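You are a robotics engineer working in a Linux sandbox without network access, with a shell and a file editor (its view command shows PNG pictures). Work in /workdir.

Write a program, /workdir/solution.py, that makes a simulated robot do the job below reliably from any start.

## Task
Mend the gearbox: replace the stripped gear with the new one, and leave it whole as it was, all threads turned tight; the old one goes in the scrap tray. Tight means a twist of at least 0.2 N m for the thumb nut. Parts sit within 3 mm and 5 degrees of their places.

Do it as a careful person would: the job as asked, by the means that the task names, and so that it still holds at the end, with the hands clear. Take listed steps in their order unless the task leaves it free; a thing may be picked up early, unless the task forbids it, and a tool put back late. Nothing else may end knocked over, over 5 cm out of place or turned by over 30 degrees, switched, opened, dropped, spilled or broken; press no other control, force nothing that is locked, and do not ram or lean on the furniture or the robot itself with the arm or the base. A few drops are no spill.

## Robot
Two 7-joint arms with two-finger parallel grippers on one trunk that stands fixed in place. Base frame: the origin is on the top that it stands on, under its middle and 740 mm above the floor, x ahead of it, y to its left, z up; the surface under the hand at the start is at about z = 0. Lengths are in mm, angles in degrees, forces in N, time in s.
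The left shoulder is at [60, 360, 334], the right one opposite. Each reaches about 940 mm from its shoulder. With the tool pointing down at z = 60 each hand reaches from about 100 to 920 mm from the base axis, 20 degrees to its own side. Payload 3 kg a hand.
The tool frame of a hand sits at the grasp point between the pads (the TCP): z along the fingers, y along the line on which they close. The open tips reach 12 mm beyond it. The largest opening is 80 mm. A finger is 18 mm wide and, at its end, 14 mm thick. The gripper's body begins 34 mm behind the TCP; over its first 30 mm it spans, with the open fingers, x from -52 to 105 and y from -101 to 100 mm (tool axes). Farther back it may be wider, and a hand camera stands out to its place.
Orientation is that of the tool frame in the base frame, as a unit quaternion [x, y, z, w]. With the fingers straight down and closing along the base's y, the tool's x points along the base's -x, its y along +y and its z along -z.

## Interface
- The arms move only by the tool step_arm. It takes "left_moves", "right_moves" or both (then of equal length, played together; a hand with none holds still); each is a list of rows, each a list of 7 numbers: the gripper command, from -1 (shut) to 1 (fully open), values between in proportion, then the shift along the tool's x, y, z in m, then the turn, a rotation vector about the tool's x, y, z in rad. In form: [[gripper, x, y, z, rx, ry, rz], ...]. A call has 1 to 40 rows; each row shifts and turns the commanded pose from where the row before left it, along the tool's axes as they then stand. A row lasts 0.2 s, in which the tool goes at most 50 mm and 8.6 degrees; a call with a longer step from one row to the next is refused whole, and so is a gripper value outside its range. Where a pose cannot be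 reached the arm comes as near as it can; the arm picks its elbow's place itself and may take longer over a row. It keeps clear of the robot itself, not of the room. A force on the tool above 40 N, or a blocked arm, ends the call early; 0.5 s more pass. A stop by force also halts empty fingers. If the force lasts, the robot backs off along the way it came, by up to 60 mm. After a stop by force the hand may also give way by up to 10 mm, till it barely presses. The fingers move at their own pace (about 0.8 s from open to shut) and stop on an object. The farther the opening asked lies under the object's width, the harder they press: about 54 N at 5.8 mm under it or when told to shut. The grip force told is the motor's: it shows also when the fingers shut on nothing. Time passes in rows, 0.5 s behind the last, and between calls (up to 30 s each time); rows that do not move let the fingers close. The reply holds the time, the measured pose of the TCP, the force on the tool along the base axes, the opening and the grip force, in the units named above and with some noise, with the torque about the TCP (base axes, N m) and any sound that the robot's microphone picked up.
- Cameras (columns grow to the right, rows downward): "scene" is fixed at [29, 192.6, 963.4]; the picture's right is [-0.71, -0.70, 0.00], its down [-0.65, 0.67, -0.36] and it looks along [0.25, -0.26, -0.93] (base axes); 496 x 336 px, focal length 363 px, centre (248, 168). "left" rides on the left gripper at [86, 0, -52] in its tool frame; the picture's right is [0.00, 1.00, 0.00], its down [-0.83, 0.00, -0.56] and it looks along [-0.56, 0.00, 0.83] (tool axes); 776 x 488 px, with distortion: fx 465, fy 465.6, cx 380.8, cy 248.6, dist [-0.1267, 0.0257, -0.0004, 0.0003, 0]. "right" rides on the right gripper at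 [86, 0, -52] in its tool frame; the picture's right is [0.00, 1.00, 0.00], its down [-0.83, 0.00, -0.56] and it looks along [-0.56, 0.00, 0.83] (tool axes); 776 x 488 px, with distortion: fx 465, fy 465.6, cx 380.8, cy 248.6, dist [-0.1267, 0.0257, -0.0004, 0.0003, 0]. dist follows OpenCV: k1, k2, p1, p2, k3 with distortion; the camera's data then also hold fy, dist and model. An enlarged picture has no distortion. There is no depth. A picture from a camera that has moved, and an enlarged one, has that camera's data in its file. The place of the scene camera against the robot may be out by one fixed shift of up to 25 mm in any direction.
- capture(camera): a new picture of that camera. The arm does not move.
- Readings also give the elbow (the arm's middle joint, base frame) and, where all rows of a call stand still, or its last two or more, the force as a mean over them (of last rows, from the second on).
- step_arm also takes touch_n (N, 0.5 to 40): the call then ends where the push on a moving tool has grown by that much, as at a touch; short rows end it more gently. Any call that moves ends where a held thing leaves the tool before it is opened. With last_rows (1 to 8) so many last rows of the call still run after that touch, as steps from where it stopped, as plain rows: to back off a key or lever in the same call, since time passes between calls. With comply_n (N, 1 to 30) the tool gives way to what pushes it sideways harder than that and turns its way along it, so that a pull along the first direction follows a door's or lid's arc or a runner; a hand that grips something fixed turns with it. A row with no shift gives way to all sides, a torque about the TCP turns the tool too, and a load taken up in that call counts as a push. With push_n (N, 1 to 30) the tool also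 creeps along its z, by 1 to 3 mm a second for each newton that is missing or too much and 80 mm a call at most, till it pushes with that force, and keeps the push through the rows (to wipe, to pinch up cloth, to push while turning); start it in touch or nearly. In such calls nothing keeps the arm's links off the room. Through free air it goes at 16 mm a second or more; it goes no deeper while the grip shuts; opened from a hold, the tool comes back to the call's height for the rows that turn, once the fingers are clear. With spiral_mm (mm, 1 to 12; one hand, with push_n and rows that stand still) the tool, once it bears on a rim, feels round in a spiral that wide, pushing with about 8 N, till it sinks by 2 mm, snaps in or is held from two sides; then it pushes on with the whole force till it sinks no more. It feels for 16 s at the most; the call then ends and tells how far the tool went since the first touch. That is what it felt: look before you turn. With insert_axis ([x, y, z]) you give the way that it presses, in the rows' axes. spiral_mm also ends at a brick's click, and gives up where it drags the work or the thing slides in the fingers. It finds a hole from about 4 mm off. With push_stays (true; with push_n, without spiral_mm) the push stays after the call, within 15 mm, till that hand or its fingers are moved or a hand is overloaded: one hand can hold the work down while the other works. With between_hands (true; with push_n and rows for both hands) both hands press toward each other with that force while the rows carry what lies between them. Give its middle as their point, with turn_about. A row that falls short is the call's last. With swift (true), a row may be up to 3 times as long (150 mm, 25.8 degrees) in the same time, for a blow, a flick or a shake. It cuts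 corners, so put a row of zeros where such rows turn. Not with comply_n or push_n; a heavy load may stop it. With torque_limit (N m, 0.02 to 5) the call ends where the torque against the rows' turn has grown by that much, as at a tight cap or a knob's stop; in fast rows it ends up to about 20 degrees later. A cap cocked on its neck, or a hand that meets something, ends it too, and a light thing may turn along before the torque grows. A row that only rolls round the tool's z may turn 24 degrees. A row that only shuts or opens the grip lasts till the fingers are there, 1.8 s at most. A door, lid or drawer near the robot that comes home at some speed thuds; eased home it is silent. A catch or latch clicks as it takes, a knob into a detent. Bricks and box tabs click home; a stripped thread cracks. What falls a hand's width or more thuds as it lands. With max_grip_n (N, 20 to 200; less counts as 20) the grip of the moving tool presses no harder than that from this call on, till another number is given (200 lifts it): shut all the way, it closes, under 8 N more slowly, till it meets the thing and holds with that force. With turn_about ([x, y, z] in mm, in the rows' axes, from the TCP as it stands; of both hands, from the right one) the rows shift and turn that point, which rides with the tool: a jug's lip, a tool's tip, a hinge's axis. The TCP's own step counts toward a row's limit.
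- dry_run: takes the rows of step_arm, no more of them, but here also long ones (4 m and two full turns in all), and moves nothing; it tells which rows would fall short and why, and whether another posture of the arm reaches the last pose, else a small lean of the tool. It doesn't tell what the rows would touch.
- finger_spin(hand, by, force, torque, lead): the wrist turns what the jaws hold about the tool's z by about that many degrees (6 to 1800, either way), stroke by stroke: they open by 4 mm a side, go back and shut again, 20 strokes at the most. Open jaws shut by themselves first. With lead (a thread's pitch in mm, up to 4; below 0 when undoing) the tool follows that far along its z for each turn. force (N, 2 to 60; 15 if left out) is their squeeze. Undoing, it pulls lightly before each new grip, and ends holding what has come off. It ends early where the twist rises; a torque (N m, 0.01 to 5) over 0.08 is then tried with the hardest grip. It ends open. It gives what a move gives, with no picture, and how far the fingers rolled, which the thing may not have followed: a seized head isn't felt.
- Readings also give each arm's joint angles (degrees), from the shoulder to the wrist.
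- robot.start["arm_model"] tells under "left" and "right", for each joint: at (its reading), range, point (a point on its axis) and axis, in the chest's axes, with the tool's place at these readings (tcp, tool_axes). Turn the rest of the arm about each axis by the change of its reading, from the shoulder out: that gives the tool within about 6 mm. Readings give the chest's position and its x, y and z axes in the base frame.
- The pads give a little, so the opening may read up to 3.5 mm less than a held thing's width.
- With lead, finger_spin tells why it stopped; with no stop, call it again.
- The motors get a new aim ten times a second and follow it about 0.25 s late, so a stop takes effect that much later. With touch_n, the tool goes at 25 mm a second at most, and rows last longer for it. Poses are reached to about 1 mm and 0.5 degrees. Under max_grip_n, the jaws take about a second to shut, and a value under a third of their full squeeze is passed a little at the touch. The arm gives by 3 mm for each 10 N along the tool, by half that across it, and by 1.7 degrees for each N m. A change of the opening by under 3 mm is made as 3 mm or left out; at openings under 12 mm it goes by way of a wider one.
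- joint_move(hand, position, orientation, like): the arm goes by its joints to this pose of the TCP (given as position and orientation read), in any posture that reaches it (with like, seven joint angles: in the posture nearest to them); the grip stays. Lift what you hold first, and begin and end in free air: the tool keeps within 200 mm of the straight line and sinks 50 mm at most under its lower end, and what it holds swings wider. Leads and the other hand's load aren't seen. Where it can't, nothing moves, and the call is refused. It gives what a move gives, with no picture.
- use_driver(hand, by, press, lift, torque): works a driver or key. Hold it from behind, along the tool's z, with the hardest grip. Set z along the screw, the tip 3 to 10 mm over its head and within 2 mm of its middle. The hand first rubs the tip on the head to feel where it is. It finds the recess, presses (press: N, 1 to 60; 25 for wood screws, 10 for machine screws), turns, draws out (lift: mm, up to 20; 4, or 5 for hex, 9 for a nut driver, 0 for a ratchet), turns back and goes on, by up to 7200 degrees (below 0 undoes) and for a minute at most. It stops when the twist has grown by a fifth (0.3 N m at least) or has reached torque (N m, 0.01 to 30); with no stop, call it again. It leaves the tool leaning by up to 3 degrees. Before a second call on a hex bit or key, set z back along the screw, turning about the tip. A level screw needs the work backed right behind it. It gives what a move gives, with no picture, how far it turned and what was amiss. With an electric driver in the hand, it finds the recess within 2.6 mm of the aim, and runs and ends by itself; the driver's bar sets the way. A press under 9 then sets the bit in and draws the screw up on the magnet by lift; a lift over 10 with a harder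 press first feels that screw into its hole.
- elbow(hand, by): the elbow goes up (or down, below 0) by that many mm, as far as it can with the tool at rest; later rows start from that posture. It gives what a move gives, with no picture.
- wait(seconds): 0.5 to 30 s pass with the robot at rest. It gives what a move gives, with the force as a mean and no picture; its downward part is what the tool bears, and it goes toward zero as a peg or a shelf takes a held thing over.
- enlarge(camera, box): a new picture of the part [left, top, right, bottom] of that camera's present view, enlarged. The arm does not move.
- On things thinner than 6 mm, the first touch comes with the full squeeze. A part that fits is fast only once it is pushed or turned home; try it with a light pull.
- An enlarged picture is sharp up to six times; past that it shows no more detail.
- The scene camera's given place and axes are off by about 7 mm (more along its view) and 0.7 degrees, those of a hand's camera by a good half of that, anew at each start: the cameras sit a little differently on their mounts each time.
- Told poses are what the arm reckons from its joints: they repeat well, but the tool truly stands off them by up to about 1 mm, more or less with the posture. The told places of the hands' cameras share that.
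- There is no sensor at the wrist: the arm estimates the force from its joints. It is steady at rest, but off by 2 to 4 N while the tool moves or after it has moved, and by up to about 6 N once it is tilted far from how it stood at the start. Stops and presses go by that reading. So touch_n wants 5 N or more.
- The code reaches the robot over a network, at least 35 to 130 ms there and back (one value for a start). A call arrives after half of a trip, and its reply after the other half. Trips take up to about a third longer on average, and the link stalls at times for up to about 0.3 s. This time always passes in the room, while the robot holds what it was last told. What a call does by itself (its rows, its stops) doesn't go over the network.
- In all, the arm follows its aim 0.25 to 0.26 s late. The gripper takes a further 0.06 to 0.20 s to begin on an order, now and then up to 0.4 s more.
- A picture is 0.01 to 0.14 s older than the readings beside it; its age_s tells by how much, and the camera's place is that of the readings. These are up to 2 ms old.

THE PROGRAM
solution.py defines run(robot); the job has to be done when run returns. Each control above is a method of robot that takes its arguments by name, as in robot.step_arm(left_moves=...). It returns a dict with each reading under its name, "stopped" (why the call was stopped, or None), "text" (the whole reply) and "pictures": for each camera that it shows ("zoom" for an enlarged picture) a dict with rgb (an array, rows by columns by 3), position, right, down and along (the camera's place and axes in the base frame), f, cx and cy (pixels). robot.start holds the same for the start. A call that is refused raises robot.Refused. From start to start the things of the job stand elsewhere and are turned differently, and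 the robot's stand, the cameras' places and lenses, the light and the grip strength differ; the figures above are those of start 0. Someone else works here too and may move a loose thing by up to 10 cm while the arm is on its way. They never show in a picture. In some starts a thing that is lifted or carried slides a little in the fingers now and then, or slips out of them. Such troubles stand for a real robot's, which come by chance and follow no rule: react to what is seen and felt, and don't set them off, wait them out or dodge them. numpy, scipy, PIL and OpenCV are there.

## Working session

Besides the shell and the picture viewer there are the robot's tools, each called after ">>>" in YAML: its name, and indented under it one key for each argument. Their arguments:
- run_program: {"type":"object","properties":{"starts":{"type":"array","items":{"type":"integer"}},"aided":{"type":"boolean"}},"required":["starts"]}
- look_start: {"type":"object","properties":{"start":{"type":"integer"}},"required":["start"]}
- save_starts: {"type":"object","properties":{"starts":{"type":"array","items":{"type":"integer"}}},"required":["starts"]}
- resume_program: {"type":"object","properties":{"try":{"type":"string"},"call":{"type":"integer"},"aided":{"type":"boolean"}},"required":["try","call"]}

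Start 0 reads:
time_s: 0.0
left_position: [490.8, 346.0, 350.6]
left_orientation: [-0.001, 1.0, 0.0, 0.0]
left_ft_force: [0.0, 0.0, 0.0]
left_wrist_torque: [0.0, 0.0, 0.0]
left_width: 80.1
left_grasp_force: 0.0
left_joint angles: [1.5, -21.0, 0.3, 138.0, 0.1, 62.9, 1.8]
left_elbow: [24.0, 359.8, 659.3]
right_position: [516.3, -108.5, 345.2]
right_orientation: [-0.002, 1.0, -0.001, -0.001]
right_ft_force: [0.0, 0.0, 0.0]
right_wrist_torque: [0.0, 0.0, 0.0]
right_width: 80.1
right_grasp_force: 0.1
right_joint angles: [24.1, -5.0, 4.6, 122.5, 0.4, 62.6, 28.3]
right_elbow: [107.0, -332.1, 656.1]
chest position: [0.0, -0.0, 334.0]
chest axes: [[1.0, 0.0004, 0.0], [-0.0004, 1.0, 0.0], [0.0, 0.0, 1.0]]
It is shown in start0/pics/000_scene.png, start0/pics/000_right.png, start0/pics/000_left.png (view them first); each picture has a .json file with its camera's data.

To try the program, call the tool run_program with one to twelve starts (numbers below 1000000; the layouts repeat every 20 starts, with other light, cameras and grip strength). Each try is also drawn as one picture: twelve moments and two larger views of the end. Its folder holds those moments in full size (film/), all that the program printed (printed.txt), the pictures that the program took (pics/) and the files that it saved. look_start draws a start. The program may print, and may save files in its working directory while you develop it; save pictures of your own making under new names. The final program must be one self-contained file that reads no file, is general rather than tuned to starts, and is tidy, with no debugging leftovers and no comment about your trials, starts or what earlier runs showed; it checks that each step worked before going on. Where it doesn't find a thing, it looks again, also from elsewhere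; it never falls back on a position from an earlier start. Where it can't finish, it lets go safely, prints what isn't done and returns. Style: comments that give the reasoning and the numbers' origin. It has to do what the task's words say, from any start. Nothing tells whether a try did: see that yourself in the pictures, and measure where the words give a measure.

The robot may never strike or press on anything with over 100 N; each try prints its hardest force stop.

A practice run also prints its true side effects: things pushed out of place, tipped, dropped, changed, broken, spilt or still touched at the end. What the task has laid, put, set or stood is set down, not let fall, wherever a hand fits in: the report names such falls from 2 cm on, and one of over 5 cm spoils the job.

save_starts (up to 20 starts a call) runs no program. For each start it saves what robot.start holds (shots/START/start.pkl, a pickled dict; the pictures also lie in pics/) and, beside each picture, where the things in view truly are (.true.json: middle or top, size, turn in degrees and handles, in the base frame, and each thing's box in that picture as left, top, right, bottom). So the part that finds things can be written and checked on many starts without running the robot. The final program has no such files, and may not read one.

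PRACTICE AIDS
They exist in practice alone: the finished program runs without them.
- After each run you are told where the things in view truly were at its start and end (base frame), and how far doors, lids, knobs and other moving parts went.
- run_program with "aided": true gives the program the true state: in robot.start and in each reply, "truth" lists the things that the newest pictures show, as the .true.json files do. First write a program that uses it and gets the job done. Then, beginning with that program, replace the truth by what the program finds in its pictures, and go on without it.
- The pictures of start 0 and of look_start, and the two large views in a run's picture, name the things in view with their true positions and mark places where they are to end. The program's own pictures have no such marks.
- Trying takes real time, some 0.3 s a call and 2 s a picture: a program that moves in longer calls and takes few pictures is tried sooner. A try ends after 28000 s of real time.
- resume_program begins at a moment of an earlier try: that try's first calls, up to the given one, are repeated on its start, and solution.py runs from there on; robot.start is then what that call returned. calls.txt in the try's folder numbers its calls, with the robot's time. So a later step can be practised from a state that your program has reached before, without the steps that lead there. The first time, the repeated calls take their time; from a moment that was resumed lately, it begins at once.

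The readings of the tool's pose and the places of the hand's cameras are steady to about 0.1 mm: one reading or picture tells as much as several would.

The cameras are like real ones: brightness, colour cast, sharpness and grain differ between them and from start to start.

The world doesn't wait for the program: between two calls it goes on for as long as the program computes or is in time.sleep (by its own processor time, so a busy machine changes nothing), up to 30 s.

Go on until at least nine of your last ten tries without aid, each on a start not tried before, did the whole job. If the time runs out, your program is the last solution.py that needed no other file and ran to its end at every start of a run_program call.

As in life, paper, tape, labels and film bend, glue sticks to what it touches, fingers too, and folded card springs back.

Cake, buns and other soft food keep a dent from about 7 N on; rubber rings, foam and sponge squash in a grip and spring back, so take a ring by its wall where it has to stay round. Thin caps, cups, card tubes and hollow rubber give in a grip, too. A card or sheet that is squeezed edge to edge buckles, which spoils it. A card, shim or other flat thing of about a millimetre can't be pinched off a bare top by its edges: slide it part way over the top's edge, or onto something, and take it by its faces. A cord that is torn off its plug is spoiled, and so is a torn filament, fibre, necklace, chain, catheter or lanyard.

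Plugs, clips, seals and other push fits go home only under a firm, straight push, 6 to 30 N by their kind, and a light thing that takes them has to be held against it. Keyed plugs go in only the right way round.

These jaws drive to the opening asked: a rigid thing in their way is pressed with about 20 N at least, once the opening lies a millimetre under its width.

```bash
cd /workdir; ls -laR . | head -50; cat start0/pics/*.json; nproc; free -g; python3 -c "import cv2, numpy, scipy; print(cv2.__version__, numpy.__version__, scipy.__version__)"
```

```text
.:
total 16
drwxr-xr-x  4 agent agent 4096 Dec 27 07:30 .
drwxr-xr-x 22 root  root  4096 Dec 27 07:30 ..
drwxr-xr-x  2 agent agent 4096 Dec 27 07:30 pics
drwxr-xr-x  3 agent agent 4096 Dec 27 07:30 start0

./pics:
total 8
drwxr-xr-x 2 agent agent 4096 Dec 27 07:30 .
drwxr-xr-x 4 agent agent 4096 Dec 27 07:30 ..

./start0:
total 12
drwxr-xr-x 3 agent agent 4096 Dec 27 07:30 .
drwxr-xr-x 4 agent agent 4096 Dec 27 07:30 ..
drwxr-xr-x 2 agent agent 4096 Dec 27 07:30 pics

./start0/pics:
total 1064
drwxr-xr-x 2 agent agent   4096 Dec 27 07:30 .
drwxr-xr-x 3 agent agent   4096 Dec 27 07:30 ..
-rw-r--r-- 1 agent agent    271 Jan  1  1970 000_left.json
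-rw-r--r-- 1 agent agent 386486 Jan  1  1970 000_left.png
-rw-r--r-- 1 agent agent    274 Jan  1  1970 000_right.json
-rw-r--r-- 1 agent agent 431526 Jan  1  1970 000_right.png
-rw-r--r-- 1 agent agent    194 Jan  1  1970 000_scene.json
-rw-r--r-- 1 agent agent 243944 Jan  1  1970 000_scene.png
{"position": [405.1, 346.7, 401.9], "right": [-0.0007, 1.0, -0.0018], "down": [0.827, 0.0016, 0.5623], "along": [0.5623, -0.0011, -0.827], "f": 465.0, "cx": 380.8, "cy": 248.6, "fy": 465.6, "dist": [-0.1267, 0.0257, -0.0004, 0.0003, 0], "model": "radial", "age_s": 0.023}{"position": [429.8, -109.1, 397.6], "right": [-0.0029, 1.0, -0.0023], "down": [0.8273, 0.0038, 0.5618], "along": [0.5618, -0.0003, -0.8273], "f": 465.0, "cx": 380.8, "cy": 248.6, "fy": 465.6, "dist": [-0.1267, 0.0257, -0.0004, 0.0003, 0], "model": "radial", "age_s": 0.037}{"position": [29.0, 192.6, 963.4], "right": [-0.7136, -0.7005, 0.0], "down": [-0.6536, 0.6658, -0.3598], "along": [0.2521, -0.2568, -0.933], "f": 362.7, "cx": 248.0, "cy": 168.0, "age_s": 0.048}2
               total        used        free      shared  buff/cache   available
Mem:               3           0           3           0           0           3
Swap:              0           0           0
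4.12.0 2.3.5 1.16.1
```

View /workdir/start0/pics/000_scene.png

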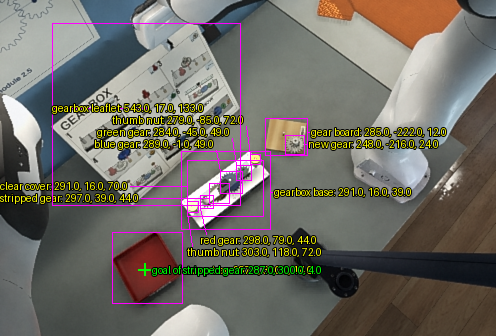

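View /workdir/start0/pics/000_right.png

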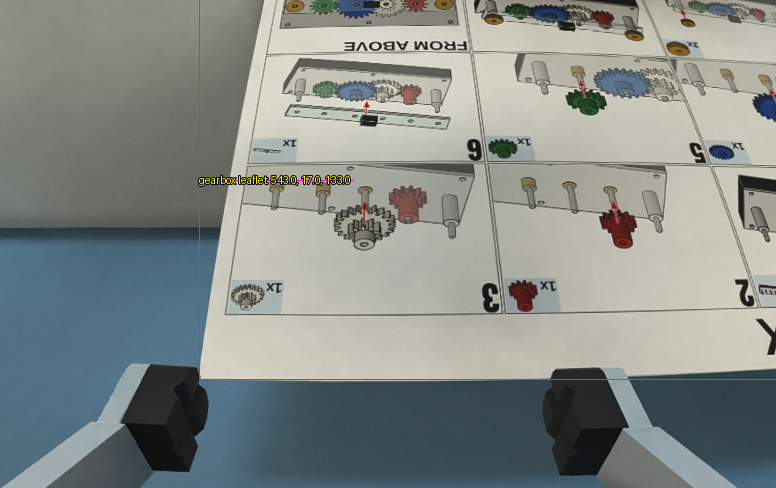

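View /workdir/start0/pics/000_left.png

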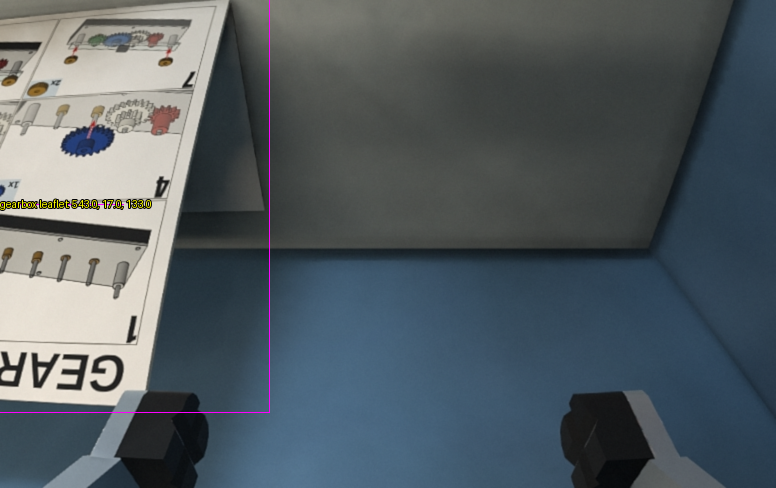

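>>> save_starts:
  starts: [0,1,2,3,4,5,6,7,8,9,10,11,12,13,14,15,16,17,18,19]

```text
shots/0: start.pkl, pics/000_scene.true.json, pics/000_right.true.json, pics/000_left.true.json
shots/1: start.pkl, pics/000_scene.true.json, pics/000_right.true.json, pics/000_left.true.json
shots/2: start.pkl, pics/000_scene.true.json, pics/000_right.true.json, pics/000_left.true.json
shots/3: start.pkl, pics/000_scene.true.json, pics/000_right.true.json, pics/000_left.true.json
shots/4: start.pkl, pics/000_scene.true.json, pics/000_right.true.json, pics/000_left.true.json
shots/5: start.pkl, pics/000_scene.true.json, pics/000_right.true.json, pics/000_left.true.json
shots/6: start.pkl, pics/000_scene.true.json, pics/000_right.true.json, pics/000_left.true.json
shots/7: start.pkl, pics/000_scene.true.json, pics/000_right.true.json, pics/000_left.true.json
shots/8: start.pkl, pics/000_scene.true.json, pics/000_right.true.json, pics/000_left.true.json
shots/9: start.pkl, pics/000_scene.true.json, pics/000_right.true.json, pics/000_left.true.json
shots/10: start.pkl, pics/000_scene.true.json, pics/000_right.true.json, pics/000_left.true.json
shots/11: start.pkl, pics/000_scene.true.json, pics/000_right.true.json, pics/000_left.true.json
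shots/12: start.pkl, pics/000_scene.true.json, pics/000_right.true.json, pics/000_left.true.json
shots/13: start.pkl, pics/000_scene.true.json, pics/000_right.true.json, pics/000_left.true.json
shots/14: start.pkl, pics/000_scene.true.json, pics/000_right.true.json, pics/000_left.true.json
shots/15: start.pkl, pics/000_scene.true.json, pics/000_right.true.json, pics/000_left.true.json
shots/16: start.pkl, pics/000_scene.true.json, pics/000_right.true.json, pics/000_left.true.json
shots/17: start.pkl, pics/000_scene.true.json, pics/000_right.true.json, pics/000_left.true.json
shots/18: start.pkl, pics/000_scene.true.json, pics/000_right.true.json, pics/000_left.true.json
shots/19: start.pkl, pics/000_scene.true.json, pics/000_right.true.json, pics/000_left.true.json
```

>>> look_start:
  start: 1

```text
time_s: 0.0
left_position: [437.4, 481.4, 356.2]
left_orientation: [-0.001, 1.0, 0.0, -0.001]
left_ft_force: [0.0, 0.0, 0.0]
left_wrist_torque: [0.0, 0.0, 0.0]
left_width: 80.0
left_grasp_force: 0.0
left_joint angles: [-16.5, -27.7, -1.2, 142.9, -0.6, 64.9, -17.2]
left_elbow: [-11.1, 341.1, 651.8]
right_position: [558.9, -13.6, 346.8]
right_orientation: [-0.001, 1.0, 0.0, 0.0]
right_ft_force: [0.0, 0.0, 0.0]
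right_wrist_torque: [0.0, 0.0, 0.0]
right_width: 80.0
right_grasp_force: 0.0
right_joint angles: [30.5, 9.7, 4.6, 103.9, -0.8, 66.5, 35.2]
right_elbow: [172.0, -286.1, 632.1]
chest position: [-0.2, 0.0, 334.1]
chest axes: [[1.0, 0.0, 0.0], [0.0, 1.0, 0.0], [0.0, 0.0, 1.0]]
pictures: runs/002_start1/pics/000_scene.png, runs/002_start1/pics/000_right.png, runs/002_start1/pics/000_left.png
```

```bash
cd /workdir; ls shots/0 shots/0/pics; python3 -m json.tool shots/0/pics/000_scene.true.json | tr -d ' \n' | sed 's/{"name/\n{"name/g'; echo; python3 -c "
import pickle
d=pickle.load(open('shots/0/start.pkl','rb'))
for k,v in d.items():
    if k=='pictures':
        for c,p in v.items(): print(c,{a:(b if a!='rgb' else b.shape) for a,b in p.items()})
    else: print(k,repr(v))
"
```

```text
shots/0:
pics
start.pkl

shots/0/pics:
000_left.json
000_left.png
000_left.true.json
000_right.json
000_right.png
000_right.true.json
000_scene.json
000_scene.png
000_scene.true.json
{"time_s":0.0,"things":[
{"name":"gearboxbase","centre":[291.0,16.0,39.0],"size":[236.0,90.0,77.0],"yaw":-97.0,"tilt":0,"foot_top_z":[0.0,77.0],"box":[181,151,270,229]},
{"name":"redgear","centre":[298.0,79.0,44.0],"size":[34.0,34.0,30.0],"yaw":-97.0,"tilt":0,"foot_top_z":[29.0,59.0],"box":[200,195,213,208]},
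{"name":"newgear","centre":[248.0,-216.0,24.0],"size":[54.0,54.0,30.0],"yaw":51.0,"tilt":0,"foot_top_z":[9.0,39.0],"box":[285,135,304,154]},
{"name":"bluegear","centre":[289.0,-1.0,49.0],"size":[59.0,59.0,20.0],"yaw":-97.0,"tilt":0,"foot_top_z":[39.0,59.0],"box":[220,171,242,193]},
{"name":"greengear","centre":[284.0,-45.0,49.0],"size":[39.0,39.0,20.0],"yaw":-97.0,"tilt":0,"foot_top_z":[39.0,59.0],"box":[236,165,251,180]},
{"name":"clearcover","centre":[291.0,16.0,70.0],"size":[232.0,30.0,19.0],"yaw":-97.0,"tilt":0,"foot_top_z":[60.0,79.0],"box":[187,160,263,216]},
{"name":"thumbnut","centre":[303.0,118.0,72.0],"size":[25.0,24.0,14.0],"yaw":-97.0,"tilt":0,"foot_top_z":[65.0,79.0],"box":[187,201,198,212]},
{"name":"thumbnut","centre":[279.0,-85.0,72.0],"size":[25.0,24.0,14.0],"yaw":-97.0,"tilt":0,"foot_top_z":[65.0,79.0],"box":[250,154,260,164]},
{"name":"strippedgear","centre":[297.0,39.0,44.0],"size":[54.0,48.0,30.0],"yaw":-97.0,"tilt":0,"foot_top_z":[29.0,59.0],"box":[209,183,229,203]},
{"name":"scrap","top":[287.0,300.0,4.0],"size":[124.0,124.0],"yaw":-101.0},
{"name":"gearboxleaflet","centre":[543.0,17.0,133.0],"size":[420.0,193.0,265.0],"yaw":-89.0,"tilt":0,"foot_top_z":[0.0,265.0],"box":[52,23,240,205]},
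{"name":"scraptray","centre":[287.0,300.0,14.0],"size":[130.0,130.0,28.0],"yaw":-101.0,"tilt":0,"foot_top_z":[0.0,28.0],"box":[112,232,182,303]},
{"name":"gearboard","centre":[285.0,-222.0,12.0],"size":[100.0,110.0,24.0],"yaw":-55.0,"tilt":0,"foot_top_z":[0.0,24.0],"box":[265,118,307,155]}]}
stopped None
text 'time_s: 0.0\nleft_position: [490.8, 346.0, 350.6]\nleft_orientation: [-0.001, 1.0, 0.0, 0.0]\nleft_ft_force: [0.0, 0.0, 0.0]\nleft_wrist_torque: [0.0, 0.0, 0.0]\nleft_width: 80.1\nleft_grasp_force: 0.0\nleft_joint angles: [1.5, -21.0, 0.3, 138.0, 0.1, 62.9, 1.8]\nleft_elbow: [24.0, 359.8, 659.3]\nright_position: [516.3, -108.5, 345.2]\nright_orientation: [-0.002, 1.0, -0.001, -0.001]\nright_ft_force: [0.0, 0.0, 0.0]\nright_wrist_torque: [0.0, 0.0, 0.0]\nright_width: 80.1\nright_grasp_force: 0.1\nright_joint angles: [24.1, -5.0, 4.6, 122.5, 0.4, 62.6, 28.3]\nright_elbow: [107.0, -332.1, 656.1]\nchest position: [0.0, -0.0, 334.0]\nchest axes: [[1.0, 0.0004, 0.0], [-0.0004, 1.0, 0.0], [0.0, 0.0, 1.0]]'
time_s 0.0
left_position [490.8, 346.0, 350.6]
left_orientation [-0.001, 1.0, 0.0, 0.0]
left_ft_force [0.0, 0.0, 0.0]
left_wrist_torque [0.0, 0.0, 0.0]
left_width 80.1
left_grasp_force 0.0
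left_joint angles [1.5, -21.0, 0.3, 138.0, 0.1, 62.9, 1.8]
left_elbow [24.0, 359.8, 659.3]
right_position [516.3, -108.5, 345.2]
right_orientation [-0.002, 1.0, -0.001, -0.001]
right_ft_force [0.0, 0.0, 0.0]
right_wrist_torque [0.0, 0.0, 0.0]
right_width 80.1
right_grasp_force 0.1
right_joint angles [24.1, -5.0, 4.6, 122.5, 0.4, 62.6, 28.3]
right_elbow [107.0, -332.1, 656.1]
chest position [0.0, -0.0, 334.0]
chest axes [[1.0, 0.0004, 0.0], [-0.0004, 1.0, 0.0], [0.0, 0.0, 1.0]]
scene {'position': array([ 29. , 192.6, 963.4]), 'right': array([-0.7136, -0.7005,  0.    ]), 'down': array([-0.6536,  0.6658, -0.3598]), 'along': array([ 0.2521, -0.2568, -0.933 ]), 'f': 362.7, 'cx': 248.0, 'cy': 168.0, 'age_s': 0.048, 'rgb': (336, 496, 3)}
right {'position': array([ 429.8, -109.1,  397.6]), 'right': array([-0.0029,  1.    , -0.0023]), 'down': array([0.8273, 0.0038, 0.5618]), 'along': array([ 5.618e-01, -3.000e-04, -8.273e-01]), 'f': 465.0, 'cx': 380.8, 'cy': 248.6, 'fy': 465.6, 'dist': array([-0.1267,  0.0257, -0.0004,  0.0003,  0.    ]), 'model': 'radial', 'age_s': 0.037, 'rgb': (488, 776, 3)}
left {'position': array([405.1, 346.7, 401.9]), 'right': array([-7.0e-04,  1.0e+00, -1.8e-03]), 'down': array([0.827 , 0.0016, 0.5623]), 'along': array([ 0.5623, -0.0011, -0.827 ]), 'f': 465.0, 'cx': 380.8, 'cy': 248.6, 'fy': 465.6, 'dist': array([-0.1267,  0.0257, -0.0004,  0.0003,  0.    ]), 'model': 'radial', 'age_s': 0.023, 'rgb': (488, 776, 3)}
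arm_model {'left': {'at': [1.5, -20.98, 0.32, 138.04, 0.14, 62.94, 1.8], 'range': [[-164.0, 164.0], [-99.0, 99.0], [-164.0, 164.0], [6.0, 174.0], [-164.0, 164.0], [-33.0, 179.0], [-209.0, 119.0]], 'point': [[60.0, 360.0, 0.0], [60.0, 360.0, 0.0], [-53.1, 363.0, 295.1], [23.9, 360.5, 324.6], [403.2, 348.7, 223.4], [403.2, 348.7, 223.4], [491.2, 346.0, 116.4]], 'axis': [[0.0, 0.0, -1.0], [0.0262, 0.9997, 0.0], [0.3579, -0.0094, -0.9337], [0.0315, 0.9995, 0.002], [-0.8901, 0.0271, 0.455], [0.0304, 0.9995, -0.0002], [0.0001, 0.0002, 1.0]], 'slides': [False, False, False, False, False, False, False], 'tcp': [491.2, 346.0, 16.4], 'tool_axes': [[-1.0, -0.0009, 0.0001], [-0.0009, 1.0, -0.0002], [-0.0001, -0.0002, -1.0]]}, 'right': {'at': [24.13, -5.03, 4.59, 122.47, 0.43, 62.62, 28.31], 'range': [[-164.0, 164.0], [-99.0, 99.0], [-164.0, 164.0], [6.0, 174.0], [-164.0, 164.0], [-33.0, 179.0], [-209.0, 119.0]], 'point': [[60.0, -360.0, 0.0], [60.0, -360.0, 0.0], [34.7, -371.3, 314.8], [106.8, -331.8, 322.0], [439.4, -150.6, 218.2], [439.4, -150.6, 218.2], [516.6, -108.7, 111.1]], 'axis': [[0.0, 0.0, 1.0], [-0.4088, 0.9126, 0.0], [-0.08, -0.0358, 0.9962], [-0.4802, 0.8772, -0.007], [0.7799, 0.4233, -0.461], [-0.4771, 0.8788, -0.0004], [-0.0009, -0.0009, -1.0]], 'slides': [False, False, False, False, False, False, False], 'tcp': [516.6, -108.8, 11.1], 'tool_axes': [[-1.0, -0.0033, 0.0009], [-0.0033, 1.0, -0.0009], [-0.0009, -0.0009, -1.0]]}}
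```

View /workdir/runs/002_start1/pics/000_scene.png

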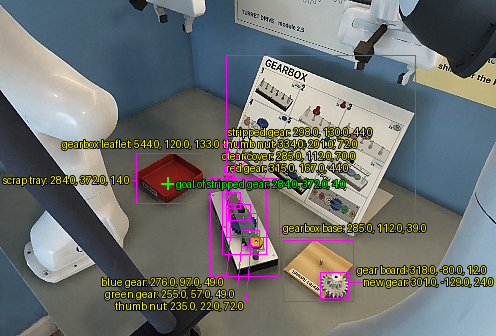

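```bash
cd /workdir; mkdir -p dev; cat > dev/tab.py <<'E'
import json,pickle,numpy as np,cv2
ims=[]
for s in range(20):
    t=json.load(open(f'shots/{s}/pics/000_scene.true.json'))['things']
    d=pickle.load(open(f'shots/{s}/start.pkl','rb'))
    sc=d['pictures']['scene']
    print('---',s,'cam',sc['position'],sc['along'],sc['f'],sc['rgb'].shape,'L',d['left_position'],'R',d['right_position'], d['pictures']['left']['f'],d['pictures']['left']['rgb'].shape)
    for x in t:
        if x['name']=='scrap':continue
        print('   ',x['name'],x.get('centre'),x['size'],x['yaw'],x['foot_top_z'])
    im=sc['rgb'].copy(); cv2.putText(im,str(s),(5,25),0,0.9,(255,255,0),2); ims.append(cv2.resize(im,(496,336)))
for k in range(2):
    sub=ims[k*12:(k+1)*12]
    while len(sub)<12: sub.append(np.zeros_like(ims[0]))
    M=np.vstack([np.hstack(sub[i*3:i*3+3]) for i in range(4)])
    cv2.imwrite(f'dev/mont{k}.png',M[:,:,::-1])
E
python3 dev/tab.py
```

```text
--- 0 cam [ 29.  192.6 963.4] [ 0.2521 -0.2568 -0.933 ] 362.7 (336, 496, 3) L [490.8, 346.0, 350.6] R [516.3, -108.5, 345.2] 465.0 (488, 776, 3)
    gearbox base [291.0, 16.0, 39.0] [236.0, 90.0, 77.0] -97.0 [0.0, 77.0]
    red gear [298.0, 79.0, 44.0] [34.0, 34.0, 30.0] -97.0 [29.0, 59.0]
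    new gear [248.0, -216.0, 24.0] [54.0, 54.0, 30.0] 51.0 [9.0, 39.0]
    blue gear [289.0, -1.0, 49.0] [59.0, 59.0, 20.0] -97.0 [39.0, 59.0]
    green gear [284.0, -45.0, 49.0] [39.0, 39.0, 20.0] -97.0 [39.0, 59.0]
    clear cover [291.0, 16.0, 70.0] [232.0, 30.0, 19.0] -97.0 [60.0, 79.0]
    thumb nut [303.0, 118.0, 72.0] [25.0, 24.0, 14.0] -97.0 [65.0, 79.0]
    thumb nut [279.0, -85.0, 72.0] [25.0, 24.0, 14.0] -97.0 [65.0, 79.0]
    stripped gear [297.0, 39.0, 44.0] [54.0, 48.0, 30.0] -97.0 [29.0, 59.0]
    gearbox leaflet [543.0, 17.0, 133.0] [420.0, 193.0, 265.0] -89.0 [0.0, 265.0]
    scrap tray [287.0, 300.0, 14.0] [130.0, 130.0, 28.0] -101.0 [0.0, 28.0]
    gear board [285.0, -222.0, 12.0] [100.0, 110.0, 24.0] -55.0 [0.0, 24.0]
--- 1 cam [-140.1 -298.   687.2] [ 0.5738  0.5256 -0.6281] 386.4 (336, 496, 3) L [437.4, 481.4, 356.2] R [558.9, -13.6, 346.8] 465.0 (488, 776, 3)
    gearbox base [285.0, 112.0, 39.0] [236.0, 90.0, 77.0] -119.0 [0.0, 77.0]
    red gear [315.0, 167.0, 44.0] [34.0, 34.0, 30.0] -119.0 [29.0, 59.0]
    new gear [301.0, -129.0, 24.0] [54.0, 54.0, 30.0] 167.0 [9.0, 39.0]
    blue gear [276.0, 97.0, 49.0] [59.0, 59.0, 20.0] -119.0 [39.0, 59.0]
    green gear [255.0, 57.0, 49.0] [39.0, 39.0, 20.0] -119.0 [39.0, 59.0]
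    clear cover [285.0, 112.0, 70.0] [232.0, 30.0, 19.0] -119.0 [60.0, 79.0]
    thumb nut [334.0, 201.0, 72.0] [25.0, 24.0, 14.0] -119.0 [65.0, 79.0]
    thumb nut [235.0, 22.0, 72.0] [25.0, 24.0, 14.0] -119.0 [65.0, 79.0]
    stripped gear [298.0, 130.0, 44.0] [54.0, 48.0, 30.0] -119.0 [29.0, 59.0]
    gearbox leaflet [544.0, 120.0, 133.0] [420.0, 193.0, 265.0] -91.0 [0.0, 265.0]
    scrap tray [284.0, 372.0, 14.0] [130.0, 130.0, 28.0] -90.0 [0.0, 28.0]
    gear board [318.0, -80.0, 12.0] [100.0, 110.0, 24.0] -90.0 [0.0, 24.0]
--- 2 cam [ -96.3 -317.6  836.7] [ 0.411   0.4512 -0.7921] 325.2 (336, 496, 3) L [586.8, 380.7, 289.4] R [468.2, -129.5, 354.4] 465.0 (488, 776, 3)
    gearbox base [316.0, 56.0, 39.0] [236.0, 90.0, 77.0] -116.0 [0.0, 77.0]
    red gear [344.0, 113.0, 44.0] [34.0, 34.0, 30.0] -116.0 [29.0, 59.0]
    new gear [224.0, -170.0, 23.0] [54.0, 54.0, 30.0] -14.0 [0.0, 46.0]
    blue gear [308.0, 41.0, 49.0] [59.0, 59.0, 20.0] -116.0 [39.0, 59.0]
    green gear [288.0, 1.0, 49.0] [39.0, 39.0, 20.0] -116.0 [39.0, 59.0]
    clear cover [316.0, 56.0, 70.0] [232.0, 30.0, 19.0] -116.0 [60.0, 79.0]
    thumb nut [361.0, 148.0, 72.0] [25.0, 24.0, 14.0] -116.0 [65.0, 79.0]
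    thumb nut [271.0, -35.0, 72.0] [25.0, 24.0, 14.0] -116.0 [65.0, 79.0]
    stripped gear [329.0, 76.0, 44.0] [54.0, 48.0, 30.0] -116.0 [29.0, 59.0]
    gearbox leaflet [526.0, 41.0, 133.0] [420.0, 193.0, 265.0] -88.0 [0.0, 265.0]
    scrap tray [273.0, 289.0, 14.0] [130.0, 130.0, 28.0] -62.0 [0.0, 28.0]
    gear board [218.0, -227.0, 12.0] [100.0, 110.0, 24.0] -107.0 [0.0, 24.0]
--- 3 cam [-92.   24.6 859.2] [ 0.3775  0.1363 -0.9159] 207.7 (336, 496, 3) L [486.7, 272.2, 299.8] R [540.3, -147.3, 274.0] 465.0 (488, 776, 3)
    gearbox base [316.0, 31.0, 39.0] [236.0, 90.0, 77.0] -75.0 [0.0, 77.0]
    red gear [300.0, 92.0, 44.0] [34.0, 34.0, 30.0] -75.0 [29.0, 59.0]
    new gear [278.0, -172.0, 24.0] [54.0, 54.0, 30.0] -58.0 [9.0, 39.0]
    blue gear [321.0, 15.0, 49.0] [59.0, 59.0, 20.0] -75.0 [39.0, 59.0]
    green gear [332.0, -28.0, 49.0] [39.0, 39.0, 20.0] -75.0 [39.0, 59.0]
    clear cover [316.0, 31.0, 70.0] [232.0, 30.0, 19.0] -75.0 [60.0, 79.0]
    thumb nut [290.0, 130.0, 72.0] [25.0, 24.0, 14.0] -75.0 [65.0, 79.0]
    stripped gear [313.0, 54.0, 44.0] [54.0, 48.0, 30.0] -75.0 [29.0, 59.0]
    gearbox leaflet [519.0, -40.0, 133.0] [420.0, 193.0, 265.0] -89.0 [0.0, 265.0]
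    scrap tray [297.0, 280.0, 14.0] [130.0, 130.0, 28.0] -69.0 [0.0, 28.0]
    gear board [226.0, -182.0, 12.0] [100.0, 110.0, 24.0] -103.0 [0.0, 24.0]
--- 4 cam [  99.4 -567.5  664.3] [ 0.2938  0.706  -0.6444] 427.4 (336, 496, 3) L [577.5, 337.7, 249.3] R [507.3, -217.7, 261.8] 465.0 (488, 776, 3)
    gearbox base [305.0, 7.0, 39.0] [236.0, 90.0, 77.0] -72.0 [0.0, 77.0]
    red gear [285.0, 67.0, 44.0] [34.0, 34.0, 30.0] -72.0 [29.0, 59.0]
    new gear [341.0, -213.0, 22.0] [54.0, 54.0, 30.0] 167.0 [-3.0, 46.0]
    blue gear [310.0, -9.0, 49.0] [59.0, 59.0, 20.0] -72.0 [39.0, 59.0]
    green gear [324.0, -52.0, 49.0] [39.0, 39.0, 20.0] -72.0 [39.0, 59.0]
    clear cover [305.0, 7.0, 70.0] [232.0, 30.0, 19.0] -72.0 [60.0, 79.0]
    thumb nut [273.0, 104.0, 72.0] [25.0, 24.0, 14.0] -72.0 [65.0, 79.0]
    thumb nut [337.0, -90.0, 72.0] [25.0, 24.0, 14.0] -72.0 [65.0, 79.0]
    stripped gear [300.0, 29.0, 44.0] [54.0, 48.0, 30.0] -72.0 [29.0, 59.0]
    gear board [353.0, -277.0, 12.0] [100.0, 110.0, 24.0] -57.0 [0.0, 24.0]
    gearbox leaflet [588.0, 23.0, 133.0] [420.0, 193.0, 265.0] -82.0 [0.0, 265.0]
    scrap tray [343.0, 295.0, 14.0] [130.0, 130.0, 28.0] -74.0 [0.0, 28.0]
--- 5 cam [  18.  -798.5  352.9] [ 0.4901  0.8298 -0.2668] 461.6 (336, 496, 3) L [599.4, 194.7, 308.4] R [558.9, -248.0, 305.0] 465.0 (488, 776, 3)
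    gearbox base [300.0, -17.0, 39.0] [236.0, 90.0, 77.0] -90.0 [0.0, 77.0]
    red gear [300.0, 46.0, 44.0] [34.0, 34.0, 30.0] -90.0 [29.0, 59.0]
    new gear [304.0, -328.0, 24.0] [54.0, 54.0, 30.0] -122.0 [9.0, 39.0]
    blue gear [300.0, -34.0, 49.0] [59.0, 59.0, 20.0] -90.0 [39.0, 59.0]
    green gear [299.0, -79.0, 49.0] [39.0, 39.0, 20.0] -90.0 [39.0, 59.0]
    clear cover [300.0, -17.0, 70.0] [232.0, 30.0, 19.0] -90.0 [60.0, 79.0]
    thumb nut [300.0, 85.0, 72.0] [25.0, 24.0, 14.0] -90.0 [65.0, 79.0]
    thumb nut [299.0, -119.0, 72.0] [25.0, 24.0, 14.0] -90.0 [65.0, 79.0]
    stripped gear [303.0, 6.0, 44.0] [54.0, 48.0, 30.0] -90.0 [29.0, 59.0]
    gearbox leaflet [590.0, -7.0, 133.0] [420.0, 193.0, 265.0] -84.0 [0.0, 265.0]
    gear board [353.0, -316.0, 12.0] [100.0, 110.0, 24.0] -126.0 [0.0, 24.0]
    scrap tray [303.0, 205.0, 14.0] [130.0, 130.0, 28.0] -72.0 [0.0, 28.0]
--- 6 cam [ -26.8 -230.6  946.5] [ 0.3186  0.2205 -0.9219] 400.4 (336, 496, 3) L [560.6, -66.7, 307.4] R [394.7, -453.1, 258.3] 465.0 (488, 776, 3)
    gearbox base [193.0, -118.0, 39.0] [236.0, 90.0, 77.0] -60.0 [0.0, 77.0]
    red gear [161.0, -64.0, 44.0] [34.0, 34.0, 30.0] -60.0 [29.0, 59.0]
    new gear [348.0, -356.0, 24.0] [54.0, 54.0, 30.0] 68.0 [9.0, 39.0]
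    blue gear [201.0, -133.0, 49.0] [59.0, 59.0, 20.0] -60.0 [39.0, 59.0]
    green gear [224.0, -172.0, 49.0] [39.0, 39.0, 20.0] -60.0 [39.0, 59.0]
    clear cover [193.0, -118.0, 70.0] [232.0, 30.0, 19.0] -60.0 [60.0, 79.0]
    thumb nut [142.0, -30.0, 72.0] [25.0, 24.0, 14.0] -60.0 [65.0, 79.0]
    thumb nut [244.0, -206.0, 72.0] [25.0, 24.0, 14.0] -60.0 [65.0, 79.0]
    stripped gear [184.0, -97.0, 44.0] [54.0, 48.0, 30.0] -60.0 [29.0, 59.0]
    gearbox leaflet [579.0, -122.0, 133.0] [420.0, 193.0, 265.0] -91.0 [0.0, 265.0]
    gear board [333.0, -328.0, 12.0] [100.0, 110.0, 24.0] -82.0 [0.0, 24.0]
--- 7 cam [-18.   72.5 909.8] [ 0.3574 -0.139  -0.9235] 361.9 (336, 496, 3) L [515.7, 156.0, 285.7] R [474.8, -295.7, 288.1] 465.0 (488, 776, 3)
    gearbox base [361.0, -71.0, 39.0] [236.0, 90.0, 77.0] -89.0 [0.0, 77.0]
    red gear [360.0, -8.0, 44.0] [34.0, 34.0, 30.0] -89.0 [29.0, 59.0]
    new gear [294.0, -332.0, 21.0] [54.0, 54.0, 30.0] 121.0 [-3.0, 46.0]
    blue gear [361.0, -88.0, 49.0] [59.0, 59.0, 20.0] -89.0 [39.0, 59.0]
    green gear [362.0, -133.0, 49.0] [39.0, 39.0, 20.0] -89.0 [39.0, 59.0]
    clear cover [361.0, -71.0, 70.0] [232.0, 30.0, 19.0] -89.0 [60.0, 79.0]
    thumb nut [359.0, 31.0, 72.0] [25.0, 24.0, 14.0] -89.0 [65.0, 79.0]
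    thumb nut [363.0, -173.0, 72.0] [25.0, 24.0, 14.0] -89.0 [65.0, 79.0]
    stripped gear [364.0, -48.0, 44.0] [54.0, 48.0, 30.0] -89.0 [29.0, 59.0]
    gear board [353.0, -271.0, 12.0] [100.0, 110.0, 24.0] -89.0 [0.0, 24.0]
    gearbox leaflet [575.0, -79.0, 133.0] [420.0, 193.0, 265.0] -92.0 [0.0, 265.0]
    scrap tray [296.0, 192.0, 14.0] [130.0, 130.0, 28.0] -113.0 [0.0, 28.0]
--- 8 cam [ 79.3 -28.7 971.2] [ 0.2198  0.0322 -0.975 ] 420.7 (336, 496, 3) L [617.1, 228.0, 250.7] R [594.5, -228.5, 285.0] 465.0 (488, 776, 3)
    gearbox base [263.0, -23.0, 39.0] [236.0, 90.0, 77.0] -141.0 [0.0, 77.0]
    red gear [312.0, 16.0, 44.0] [34.0, 34.0, 30.0] -141.0 [29.0, 59.0]
    new gear [404.0, -227.0, 24.0] [54.0, 54.0, 30.0] -128.0 [9.0, 39.0]
    blue gear [250.0, -34.0, 49.0] [59.0, 59.0, 20.0] -141.0 [39.0, 59.0]
    green gear [215.0, -63.0, 49.0] [39.0, 39.0, 20.0] -141.0 [39.0, 59.0]
    clear cover [263.0, -23.0, 70.0] [232.0, 30.0, 19.0] -141.0 [60.0, 79.0]
    thumb nut [343.0, 41.0, 72.0] [25.0, 24.0, 14.0] -141.0 [65.0, 79.0]
    thumb nut [184.0, -88.0, 72.0] [25.0, 24.0, 14.0] -141.0 [65.0, 79.0]
    stripped gear [283.0, -11.0, 44.0] [54.0, 48.0, 30.0] -141.0 [29.0, 59.0]
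    gearbox leaflet [607.0, -15.0, 133.0] [420.0, 193.0, 265.0] -87.0 [0.0, 265.0]
    gear board [398.0, -222.0, 12.0] [100.0, 110.0, 24.0] -128.0 [0.0, 24.0]
    scrap tray [346.0, 279.0, 14.0] [130.0, 130.0, 28.0] -122.0 [0.0, 28.0]
--- 9 cam [110.8 191.9 903. ] [ 0.215  -0.2783 -0.9361] 316.3 (336, 496, 3) L [581.4, 99.4, 326.5] R [480.0, -316.2, 263.6] 465.0 (488, 776, 3)
    gearbox base [322.0, -80.0, 39.0] [236.0, 90.0, 77.0] -68.0 [0.0, 77.0]
    red gear [299.0, -22.0, 44.0] [34.0, 34.0, 30.0] -68.0 [29.0, 59.0]
    new gear [408.0, -317.0, 23.0] [54.0, 54.0, 30.0] 14.0 [-1.0, 46.0]
    blue gear [328.0, -96.0, 49.0] [59.0, 59.0, 20.0] -68.0 [39.0, 59.0]
    green gear [345.0, -138.0, 49.0] [39.0, 39.0, 20.0] -68.0 [39.0, 59.0]
    clear cover [322.0, -80.0, 70.0] [232.0, 30.0, 19.0] -68.0 [60.0, 79.0]
    thumb nut [284.0, 15.0, 72.0] [25.0, 24.0, 14.0] -68.0 [65.0, 79.0]
    thumb nut [360.0, -175.0, 72.0] [25.0, 24.0, 14.0] -68.0 [65.0, 79.0]
    stripped gear [316.0, -58.0, 44.0] [54.0, 48.0, 30.0] -68.0 [29.0, 59.0]
    gearbox leaflet [602.0, 4.0, 133.0] [420.0, 193.0, 265.0] -97.0 [0.0, 265.0]
    gear board [343.0, -319.0, 12.0] [100.0, 110.0, 24.0] -71.0 [0.0, 24.0]
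    scrap tray [311.0, 172.0, 14.0] [130.0, 130.0, 28.0] 35.0 [0.0, 28.0]
--- 10 cam [ -154.7 -1371.2   473.5] [ 0.3124  0.9289 -0.1991] 461.6 (336, 496, 3) L [519.4, 412.3, 306.0] R [584.5, -135.6, 352.4] 465.0 (488, 776, 3)
    gearbox base [303.0, 50.0, 39.0] [236.0, 90.0, 77.0] -96.0 [0.0, 77.0]
    new gear [263.0, -149.0, 24.0] [54.0, 54.0, 30.0] -116.0 [9.0, 39.0]
    blue gear [301.0, 33.0, 49.0] [59.0, 59.0, 20.0] -96.0 [39.0, 59.0]
    green gear [296.0, -12.0, 49.0] [39.0, 39.0, 20.0] -96.0 [39.0, 59.0]
    clear cover [303.0, 50.0, 70.0] [232.0, 30.0, 19.0] -96.0 [60.0, 79.0]
    thumb nut [314.0, 151.0, 72.0] [25.0, 24.0, 14.0] -96.0 [65.0, 79.0]
    thumb nut [292.0, -52.0, 72.0] [25.0, 24.0, 14.0] -96.0 [65.0, 79.0]
    gearbox leaflet [579.0, 44.0, 133.0] [420.0, 193.0, 265.0] -88.0 [0.0, 265.0]
    scrap tray [283.0, 355.0, 14.0] [130.0, 130.0, 28.0] -98.0 [0.0, 28.0]
--- 11 cam [ 122.3 -230.3  968.6] [ 0.2277  0.3893 -0.8925] 383.3 (336, 496, 3) L [550.6, 332.4, 309.7] R [616.9, -200.9, 353.3] 465.0 (488, 776, 3)
    gearbox base [244.0, 33.0, 39.0] [236.0, 90.0, 77.0] -107.0 [0.0, 77.0]
    red gear [262.0, 94.0, 44.0] [34.0, 34.0, 30.0] -107.0 [29.0, 59.0]
    new gear [370.0, -212.0, 22.0] [54.0, 54.0, 30.0] -46.0 [-3.0, 46.0]
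    blue gear [239.0, 17.0, 49.0] [59.0, 59.0, 20.0] -107.0 [39.0, 59.0]
    green gear [226.0, -26.0, 49.0] [39.0, 39.0, 20.0] -107.0 [39.0, 59.0]
    clear cover [244.0, 33.0, 70.0] [232.0, 30.0, 19.0] -107.0 [60.0, 79.0]
    thumb nut [273.0, 131.0, 72.0] [25.0, 24.0, 14.0] -107.0 [65.0, 79.0]
    thumb nut [214.0, -64.0, 72.0] [25.0, 24.0, 14.0] -107.0 [65.0, 79.0]
    stripped gear [253.0, 55.0, 44.0] [54.0, 48.0, 30.0] -107.0 [29.0, 59.0]
    gearbox leaflet [585.0, 11.0, 133.0] [420.0, 193.0, 265.0] -84.0 [0.0, 265.0]
    scrap tray [291.0, 296.0, 14.0] [130.0, 130.0, 28.0] -101.0 [0.0, 28.0]
--- 12 cam [-15.8  40.5 957.5] [ 0.3948 -0.0184 -0.9186] 364.7 (336, 496, 3) L [601.0, 283.2, 337.1] R [578.0, -198.1, 305.6] 465.0 (488, 776, 3)
    gearbox base [259.0, -2.0, 39.0] [236.0, 90.0, 77.0] -168.0 [0.0, 77.0]
    red gear [320.0, 12.0, 44.0] [34.0, 34.0, 30.0] -168.0 [29.0, 59.0]
    new gear [434.0, -240.0, 22.0] [54.0, 54.0, 30.0] -8.0 [-2.0, 46.0]
    blue gear [242.0, -5.0, 49.0] [59.0, 59.0, 20.0] -168.0 [39.0, 59.0]
    green gear [198.0, -15.0, 49.0] [39.0, 39.0, 20.0] -168.0 [39.0, 59.0]
    clear cover [259.0, -2.0, 70.0] [232.0, 30.0, 19.0] -168.0 [60.0, 79.0]
    thumb nut [358.0, 20.0, 72.0] [25.0, 24.0, 14.0] -168.0 [65.0, 79.0]
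    thumb nut [159.0, -23.0, 72.0] [25.0, 24.0, 14.0] -168.0 [65.0, 79.0]
    stripped gear [282.0, 0.0, 44.0] [54.0, 48.0, 30.0] -168.0 [29.0, 59.0]
    gearbox leaflet [603.0, 71.0, 133.0] [420.0, 193.0, 265.0] -95.0 [0.0, 265.0]
    gear board [394.0, -185.0, 12.0] [100.0, 110.0, 24.0] -127.0 [0.0, 24.0]
    scrap tray [298.0, 244.0, 14.0] [130.0, 130.0, 28.0] -152.0 [0.0, 28.0]
--- 13 cam [ 54.6  96.4 986.9] [ 0.3253 -0.0863 -0.9417] 461.6 (336, 496, 3) L [578.7, 366.3, 262.0] R [570.5, -142.4, 298.6] 465.0 (488, 776, 3)
    gearbox base [410.0, 38.0, 39.0] [236.0, 90.0, 77.0] -99.0 [0.0, 77.0]
    red gear [420.0, 101.0, 44.0] [34.0, 34.0, 30.0] -99.0 [29.0, 59.0]
    new gear [306.0, -244.0, 24.0] [54.0, 54.0, 30.0] 21.0 [9.0, 39.0]
    blue gear [407.0, 22.0, 49.0] [59.0, 59.0, 20.0] -99.0 [39.0, 59.0]
    green gear [400.0, -23.0, 49.0] [39.0, 39.0, 20.0] -99.0 [39.0, 59.0]
    clear cover [410.0, 38.0, 70.0] [232.0, 30.0, 19.0] -99.0 [60.0, 79.0]
    thumb nut [426.0, 139.0, 72.0] [25.0, 24.0, 14.0] -99.0 [65.0, 79.0]
    thumb nut [394.0, -62.0, 72.0] [25.0, 24.0, 14.0] -99.0 [65.0, 79.0]
    stripped gear [416.0, 61.0, 44.0] [54.0, 48.0, 30.0] -99.0 [29.0, 59.0]
    gearbox leaflet [610.0, -35.0, 133.0] [420.0, 193.0, 265.0] -85.0 [0.0, 265.0]
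    gear board [348.0, -223.0, 12.0] [100.0, 110.0, 24.0] -109.0 [0.0, 24.0]
    scrap tray [291.0, 282.0, 14.0] [130.0, 130.0, 28.0] -114.0 [0.0, 28.0]
--- 14 cam [ 89.6 191.5 948.4] [ 0.2077 -0.2492 -0.9459] 375.3 (336, 496, 3) L [611.4, 248.7, 294.2] R [488.8, -214.6, 250.3] 465.0 (488, 776, 3)
    gearbox base [275.0, -20.0, 39.0] [236.0, 90.0, 77.0] -116.0 [0.0, 77.0]
    red gear [302.0, 37.0, 44.0] [34.0, 34.0, 30.0] -116.0 [29.0, 59.0]
    new gear [347.0, -262.0, 24.0] [54.0, 54.0, 30.0] 40.0 [9.0, 39.0]
    blue gear [267.0, -35.0, 49.0] [59.0, 59.0, 20.0] -116.0 [39.0, 59.0]
    green gear [247.0, -75.0, 49.0] [39.0, 39.0, 20.0] -116.0 [39.0, 59.0]
    clear cover [275.0, -20.0, 70.0] [232.0, 30.0, 19.0] -116.0 [60.0, 79.0]
    thumb nut [320.0, 72.0, 72.0] [25.0, 24.0, 14.0] -116.0 [65.0, 79.0]
    thumb nut [229.0, -111.0, 72.0] [25.0, 24.0, 14.0] -116.0 [65.0, 79.0]
    stripped gear [287.0, 0.0, 44.0] [54.0, 48.0, 30.0] -116.0 [29.0, 59.0]
    gear board [389.0, -258.0, 12.0] [100.0, 110.0, 24.0] -83.0 [0.0, 24.0]
    gearbox leaflet [601.0, -30.0, 133.0] [420.0, 193.0, 265.0] -95.0 [0.0, 265.0]
    scrap tray [349.0, 205.0, 14.0] [130.0, 130.0, 28.0] 19.0 [0.0, 28.0]
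--- 15 cam [  20.2 -137.5  927.9] [ 0.2811  0.0759 -0.9567] 388.9 (336, 496, 3) L [485.4, -2.0, 318.5] R [434.9, -328.6, 249.5] 465.0 (488, 776, 3)
    gearbox base [284.0, -121.0, 39.0] [236.0, 90.0, 77.0] -47.0 [0.0, 77.0]
    red gear [241.0, -75.0, 44.0] [34.0, 34.0, 30.0] -47.0 [29.0, 59.0]
    new gear [359.0, -319.0, 24.0] [54.0, 54.0, 30.0] 137.0 [9.0, 39.0]
    blue gear [296.0, -134.0, 49.0] [59.0, 59.0, 20.0] -47.0 [39.0, 59.0]
    green gear [327.0, -167.0, 49.0] [39.0, 39.0, 20.0] -47.0 [39.0, 59.0]
    clear cover [284.0, -121.0, 70.0] [232.0, 30.0, 19.0] -47.0 [60.0, 79.0]
    thumb nut [215.0, -47.0, 72.0] [25.0, 24.0, 14.0] -47.0 [65.0, 79.0]
    thumb nut [354.0, -196.0, 72.0] [25.0, 24.0, 14.0] -47.0 [65.0, 79.0]
    stripped gear [271.0, -102.0, 44.0] [54.0, 48.0, 30.0] -47.0 [29.0, 59.0]
    gear board [403.0, -337.0, 12.0] [100.0, 110.0, 24.0] -114.0 [0.0, 24.0]
    gearbox leaflet [609.0, -39.0, 133.0] [420.0, 193.0, 265.0] -86.0 [0.0, 265.0]
    scrap tray [369.0, 141.0, 14.0] [130.0, 130.0, 28.0] 130.0 [0.0, 28.0]
--- 16 cam [ 132.7 -563.9  743.2] [ 0.2746  0.6249 -0.7308] 461.6 (336, 496, 3) L [490.4, 477.7, 292.0] R [558.3, -42.3, 352.2] 465.0 (488, 776, 3)
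    gearbox base [227.0, 69.0, 39.0] [236.0, 90.0, 77.0] -39.0 [0.0, 77.0]
    red gear [178.0, 108.0, 44.0] [34.0, 34.0, 30.0] -39.0 [29.0, 59.0]
    new gear [328.0, -216.0, 22.0] [54.0, 54.0, 30.0] 34.0 [-2.0, 47.0]
    blue gear [240.0, 58.0, 49.0] [59.0, 59.0, 20.0] -39.0 [39.0, 59.0]
    green gear [275.0, 30.0, 49.0] [39.0, 39.0, 20.0] -39.0 [39.0, 59.0]
    clear cover [227.0, 69.0, 70.0] [232.0, 30.0, 19.0] -39.0 [60.0, 79.0]
    thumb nut [147.0, 133.0, 72.0] [25.0, 24.0, 14.0] -39.0 [65.0, 79.0]
    thumb nut [306.0, 5.0, 72.0] [25.0, 24.0, 14.0] -39.0 [65.0, 79.0]
    stripped gear [211.0, 86.0, 44.0] [54.0, 48.0, 30.0] -39.0 [29.0, 59.0]
    gearbox leaflet [537.0, 27.0, 133.0] [420.0, 193.0, 265.0] -84.0 [0.0, 265.0]
    scrap tray [322.0, 333.0, 14.0] [130.0, 130.0, 28.0] -82.0 [0.0, 28.0]
--- 17 cam [-168.1   80.1 1279.9] [ 0.3986 -0.0875 -0.9129] 461.6 (336, 496, 3) L [508.9, 174.8, 298.4] R [566.8, -318.9, 308.9] 465.0 (488, 776, 3)
    gearbox base [388.0, -55.0, 39.0] [236.0, 90.0, 77.0] -89.0 [0.0, 77.0]
    red gear [387.0, 8.0, 44.0] [34.0, 34.0, 30.0] -89.0 [29.0, 59.0]
    new gear [276.0, -301.0, 22.0] [54.0, 54.0, 30.0] -124.0 [-2.0, 46.0]
    blue gear [388.0, -72.0, 49.0] [59.0, 59.0, 20.0] -89.0 [39.0, 59.0]
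    green gear [389.0, -117.0, 49.0] [39.0, 39.0, 20.0] -89.0 [39.0, 59.0]
    clear cover [388.0, -55.0, 70.0] [232.0, 30.0, 19.0] -89.0 [60.0, 79.0]
    thumb nut [387.0, 47.0, 72.0] [25.0, 24.0, 14.0] -89.0 [65.0, 79.0]
    thumb nut [389.0, -157.0, 72.0] [25.0, 24.0, 14.0] -89.0 [65.0, 79.0]
    stripped gear [391.0, -31.0, 44.0] [54.0, 48.0, 30.0] -89.0 [29.0, 59.0]
    gearbox leaflet [583.0, -43.0, 133.0] [420.0, 193.0, 265.0] -88.0 [0.0, 265.0]
    scrap tray [296.0, 242.0, 14.0] [130.0, 130.0, 28.0] -80.0 [0.0, 28.0]
    gear board [324.0, -244.0, 12.0] [100.0, 110.0, 24.0] -95.0 [0.0, 24.0]
--- 18 cam [-85.3   3.5 861. ] [ 0.4224  0.0197 -0.9062] 219.3 (336, 496, 3) L [492.2, 260.6, 302.4] R [541.7, -184.8, 260.4] 465.0 (488, 776, 3)
    gearbox base [303.0, 18.0, 39.0] [236.0, 90.0, 77.0] -122.0 [0.0, 77.0]
    red gear [337.0, 71.0, 44.0] [34.0, 34.0, 30.0] -122.0 [29.0, 59.0]
    new gear [252.0, -213.0, 24.0] [54.0, 54.0, 30.0] 24.0 [9.0, 39.0]
    blue gear [294.0, 4.0, 49.0] [59.0, 59.0, 20.0] -122.0 [39.0, 59.0]
    green gear [270.0, -35.0, 49.0] [39.0, 39.0, 20.0] -122.0 [39.0, 59.0]
    clear cover [303.0, 18.0, 70.0] [232.0, 30.0, 19.0] -122.0 [60.0, 79.0]
    thumb nut [357.0, 104.0, 72.0] [25.0, 24.0, 14.0] -122.0 [65.0, 79.0]
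    thumb nut [249.0, -68.0, 72.0] [25.0, 24.0, 14.0] -122.0 [65.0, 79.0]
    stripped gear [318.0, 36.0, 44.0] [54.0, 48.0, 30.0] -122.0 [29.0, 59.0]
    gearbox leaflet [525.0, 70.0, 133.0] [420.0, 193.0, 265.0] -90.0 [0.0, 265.0]
    scrap tray [274.0, 298.0, 14.0] [130.0, 130.0, 28.0] -160.0 [0.0, 28.0]
    gear board [258.0, -178.0, 12.0] [100.0, 110.0, 24.0] -85.0 [0.0, 24.0]
--- 19 cam [-77.1  -3.1 867.6] [ 0.4973 -0.0191 -0.8673] 215.9 (336, 496, 3) L [636.7, 209.3, 252.3] R [593.5, -243.4, 318.6] 465.0 (488, 776, 3)
    gearbox base [332.0, -37.0, 39.0] [236.0, 90.0, 77.0] -86.0 [0.0, 77.0]
    red gear [327.0, 26.0, 44.0] [34.0, 34.0, 30.0] -86.0 [29.0, 59.0]
    new gear [295.0, -286.0, 24.0] [54.0, 54.0, 30.0] 36.0 [9.0, 39.0]
    blue gear [333.0, -54.0, 49.0] [59.0, 59.0, 20.0] -86.0 [39.0, 59.0]
    green gear [337.0, -99.0, 49.0] [39.0, 39.0, 20.0] -86.0 [39.0, 59.0]
    clear cover [332.0, -37.0, 70.0] [232.0, 30.0, 19.0] -86.0 [60.0, 79.0]
    thumb nut [324.0, 65.0, 72.0] [25.0, 24.0, 14.0] -86.0 [65.0, 79.0]
    thumb nut [340.0, -139.0, 72.0] [25.0, 24.0, 14.0] -86.0 [65.0, 79.0]
    stripped gear [333.0, -14.0, 44.0] [54.0, 48.0, 30.0] -86.0 [29.0, 59.0]
    gearbox leaflet [534.0, -80.0, 133.0] [420.0, 193.0, 265.0] -97.0 [0.0, 265.0]
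```

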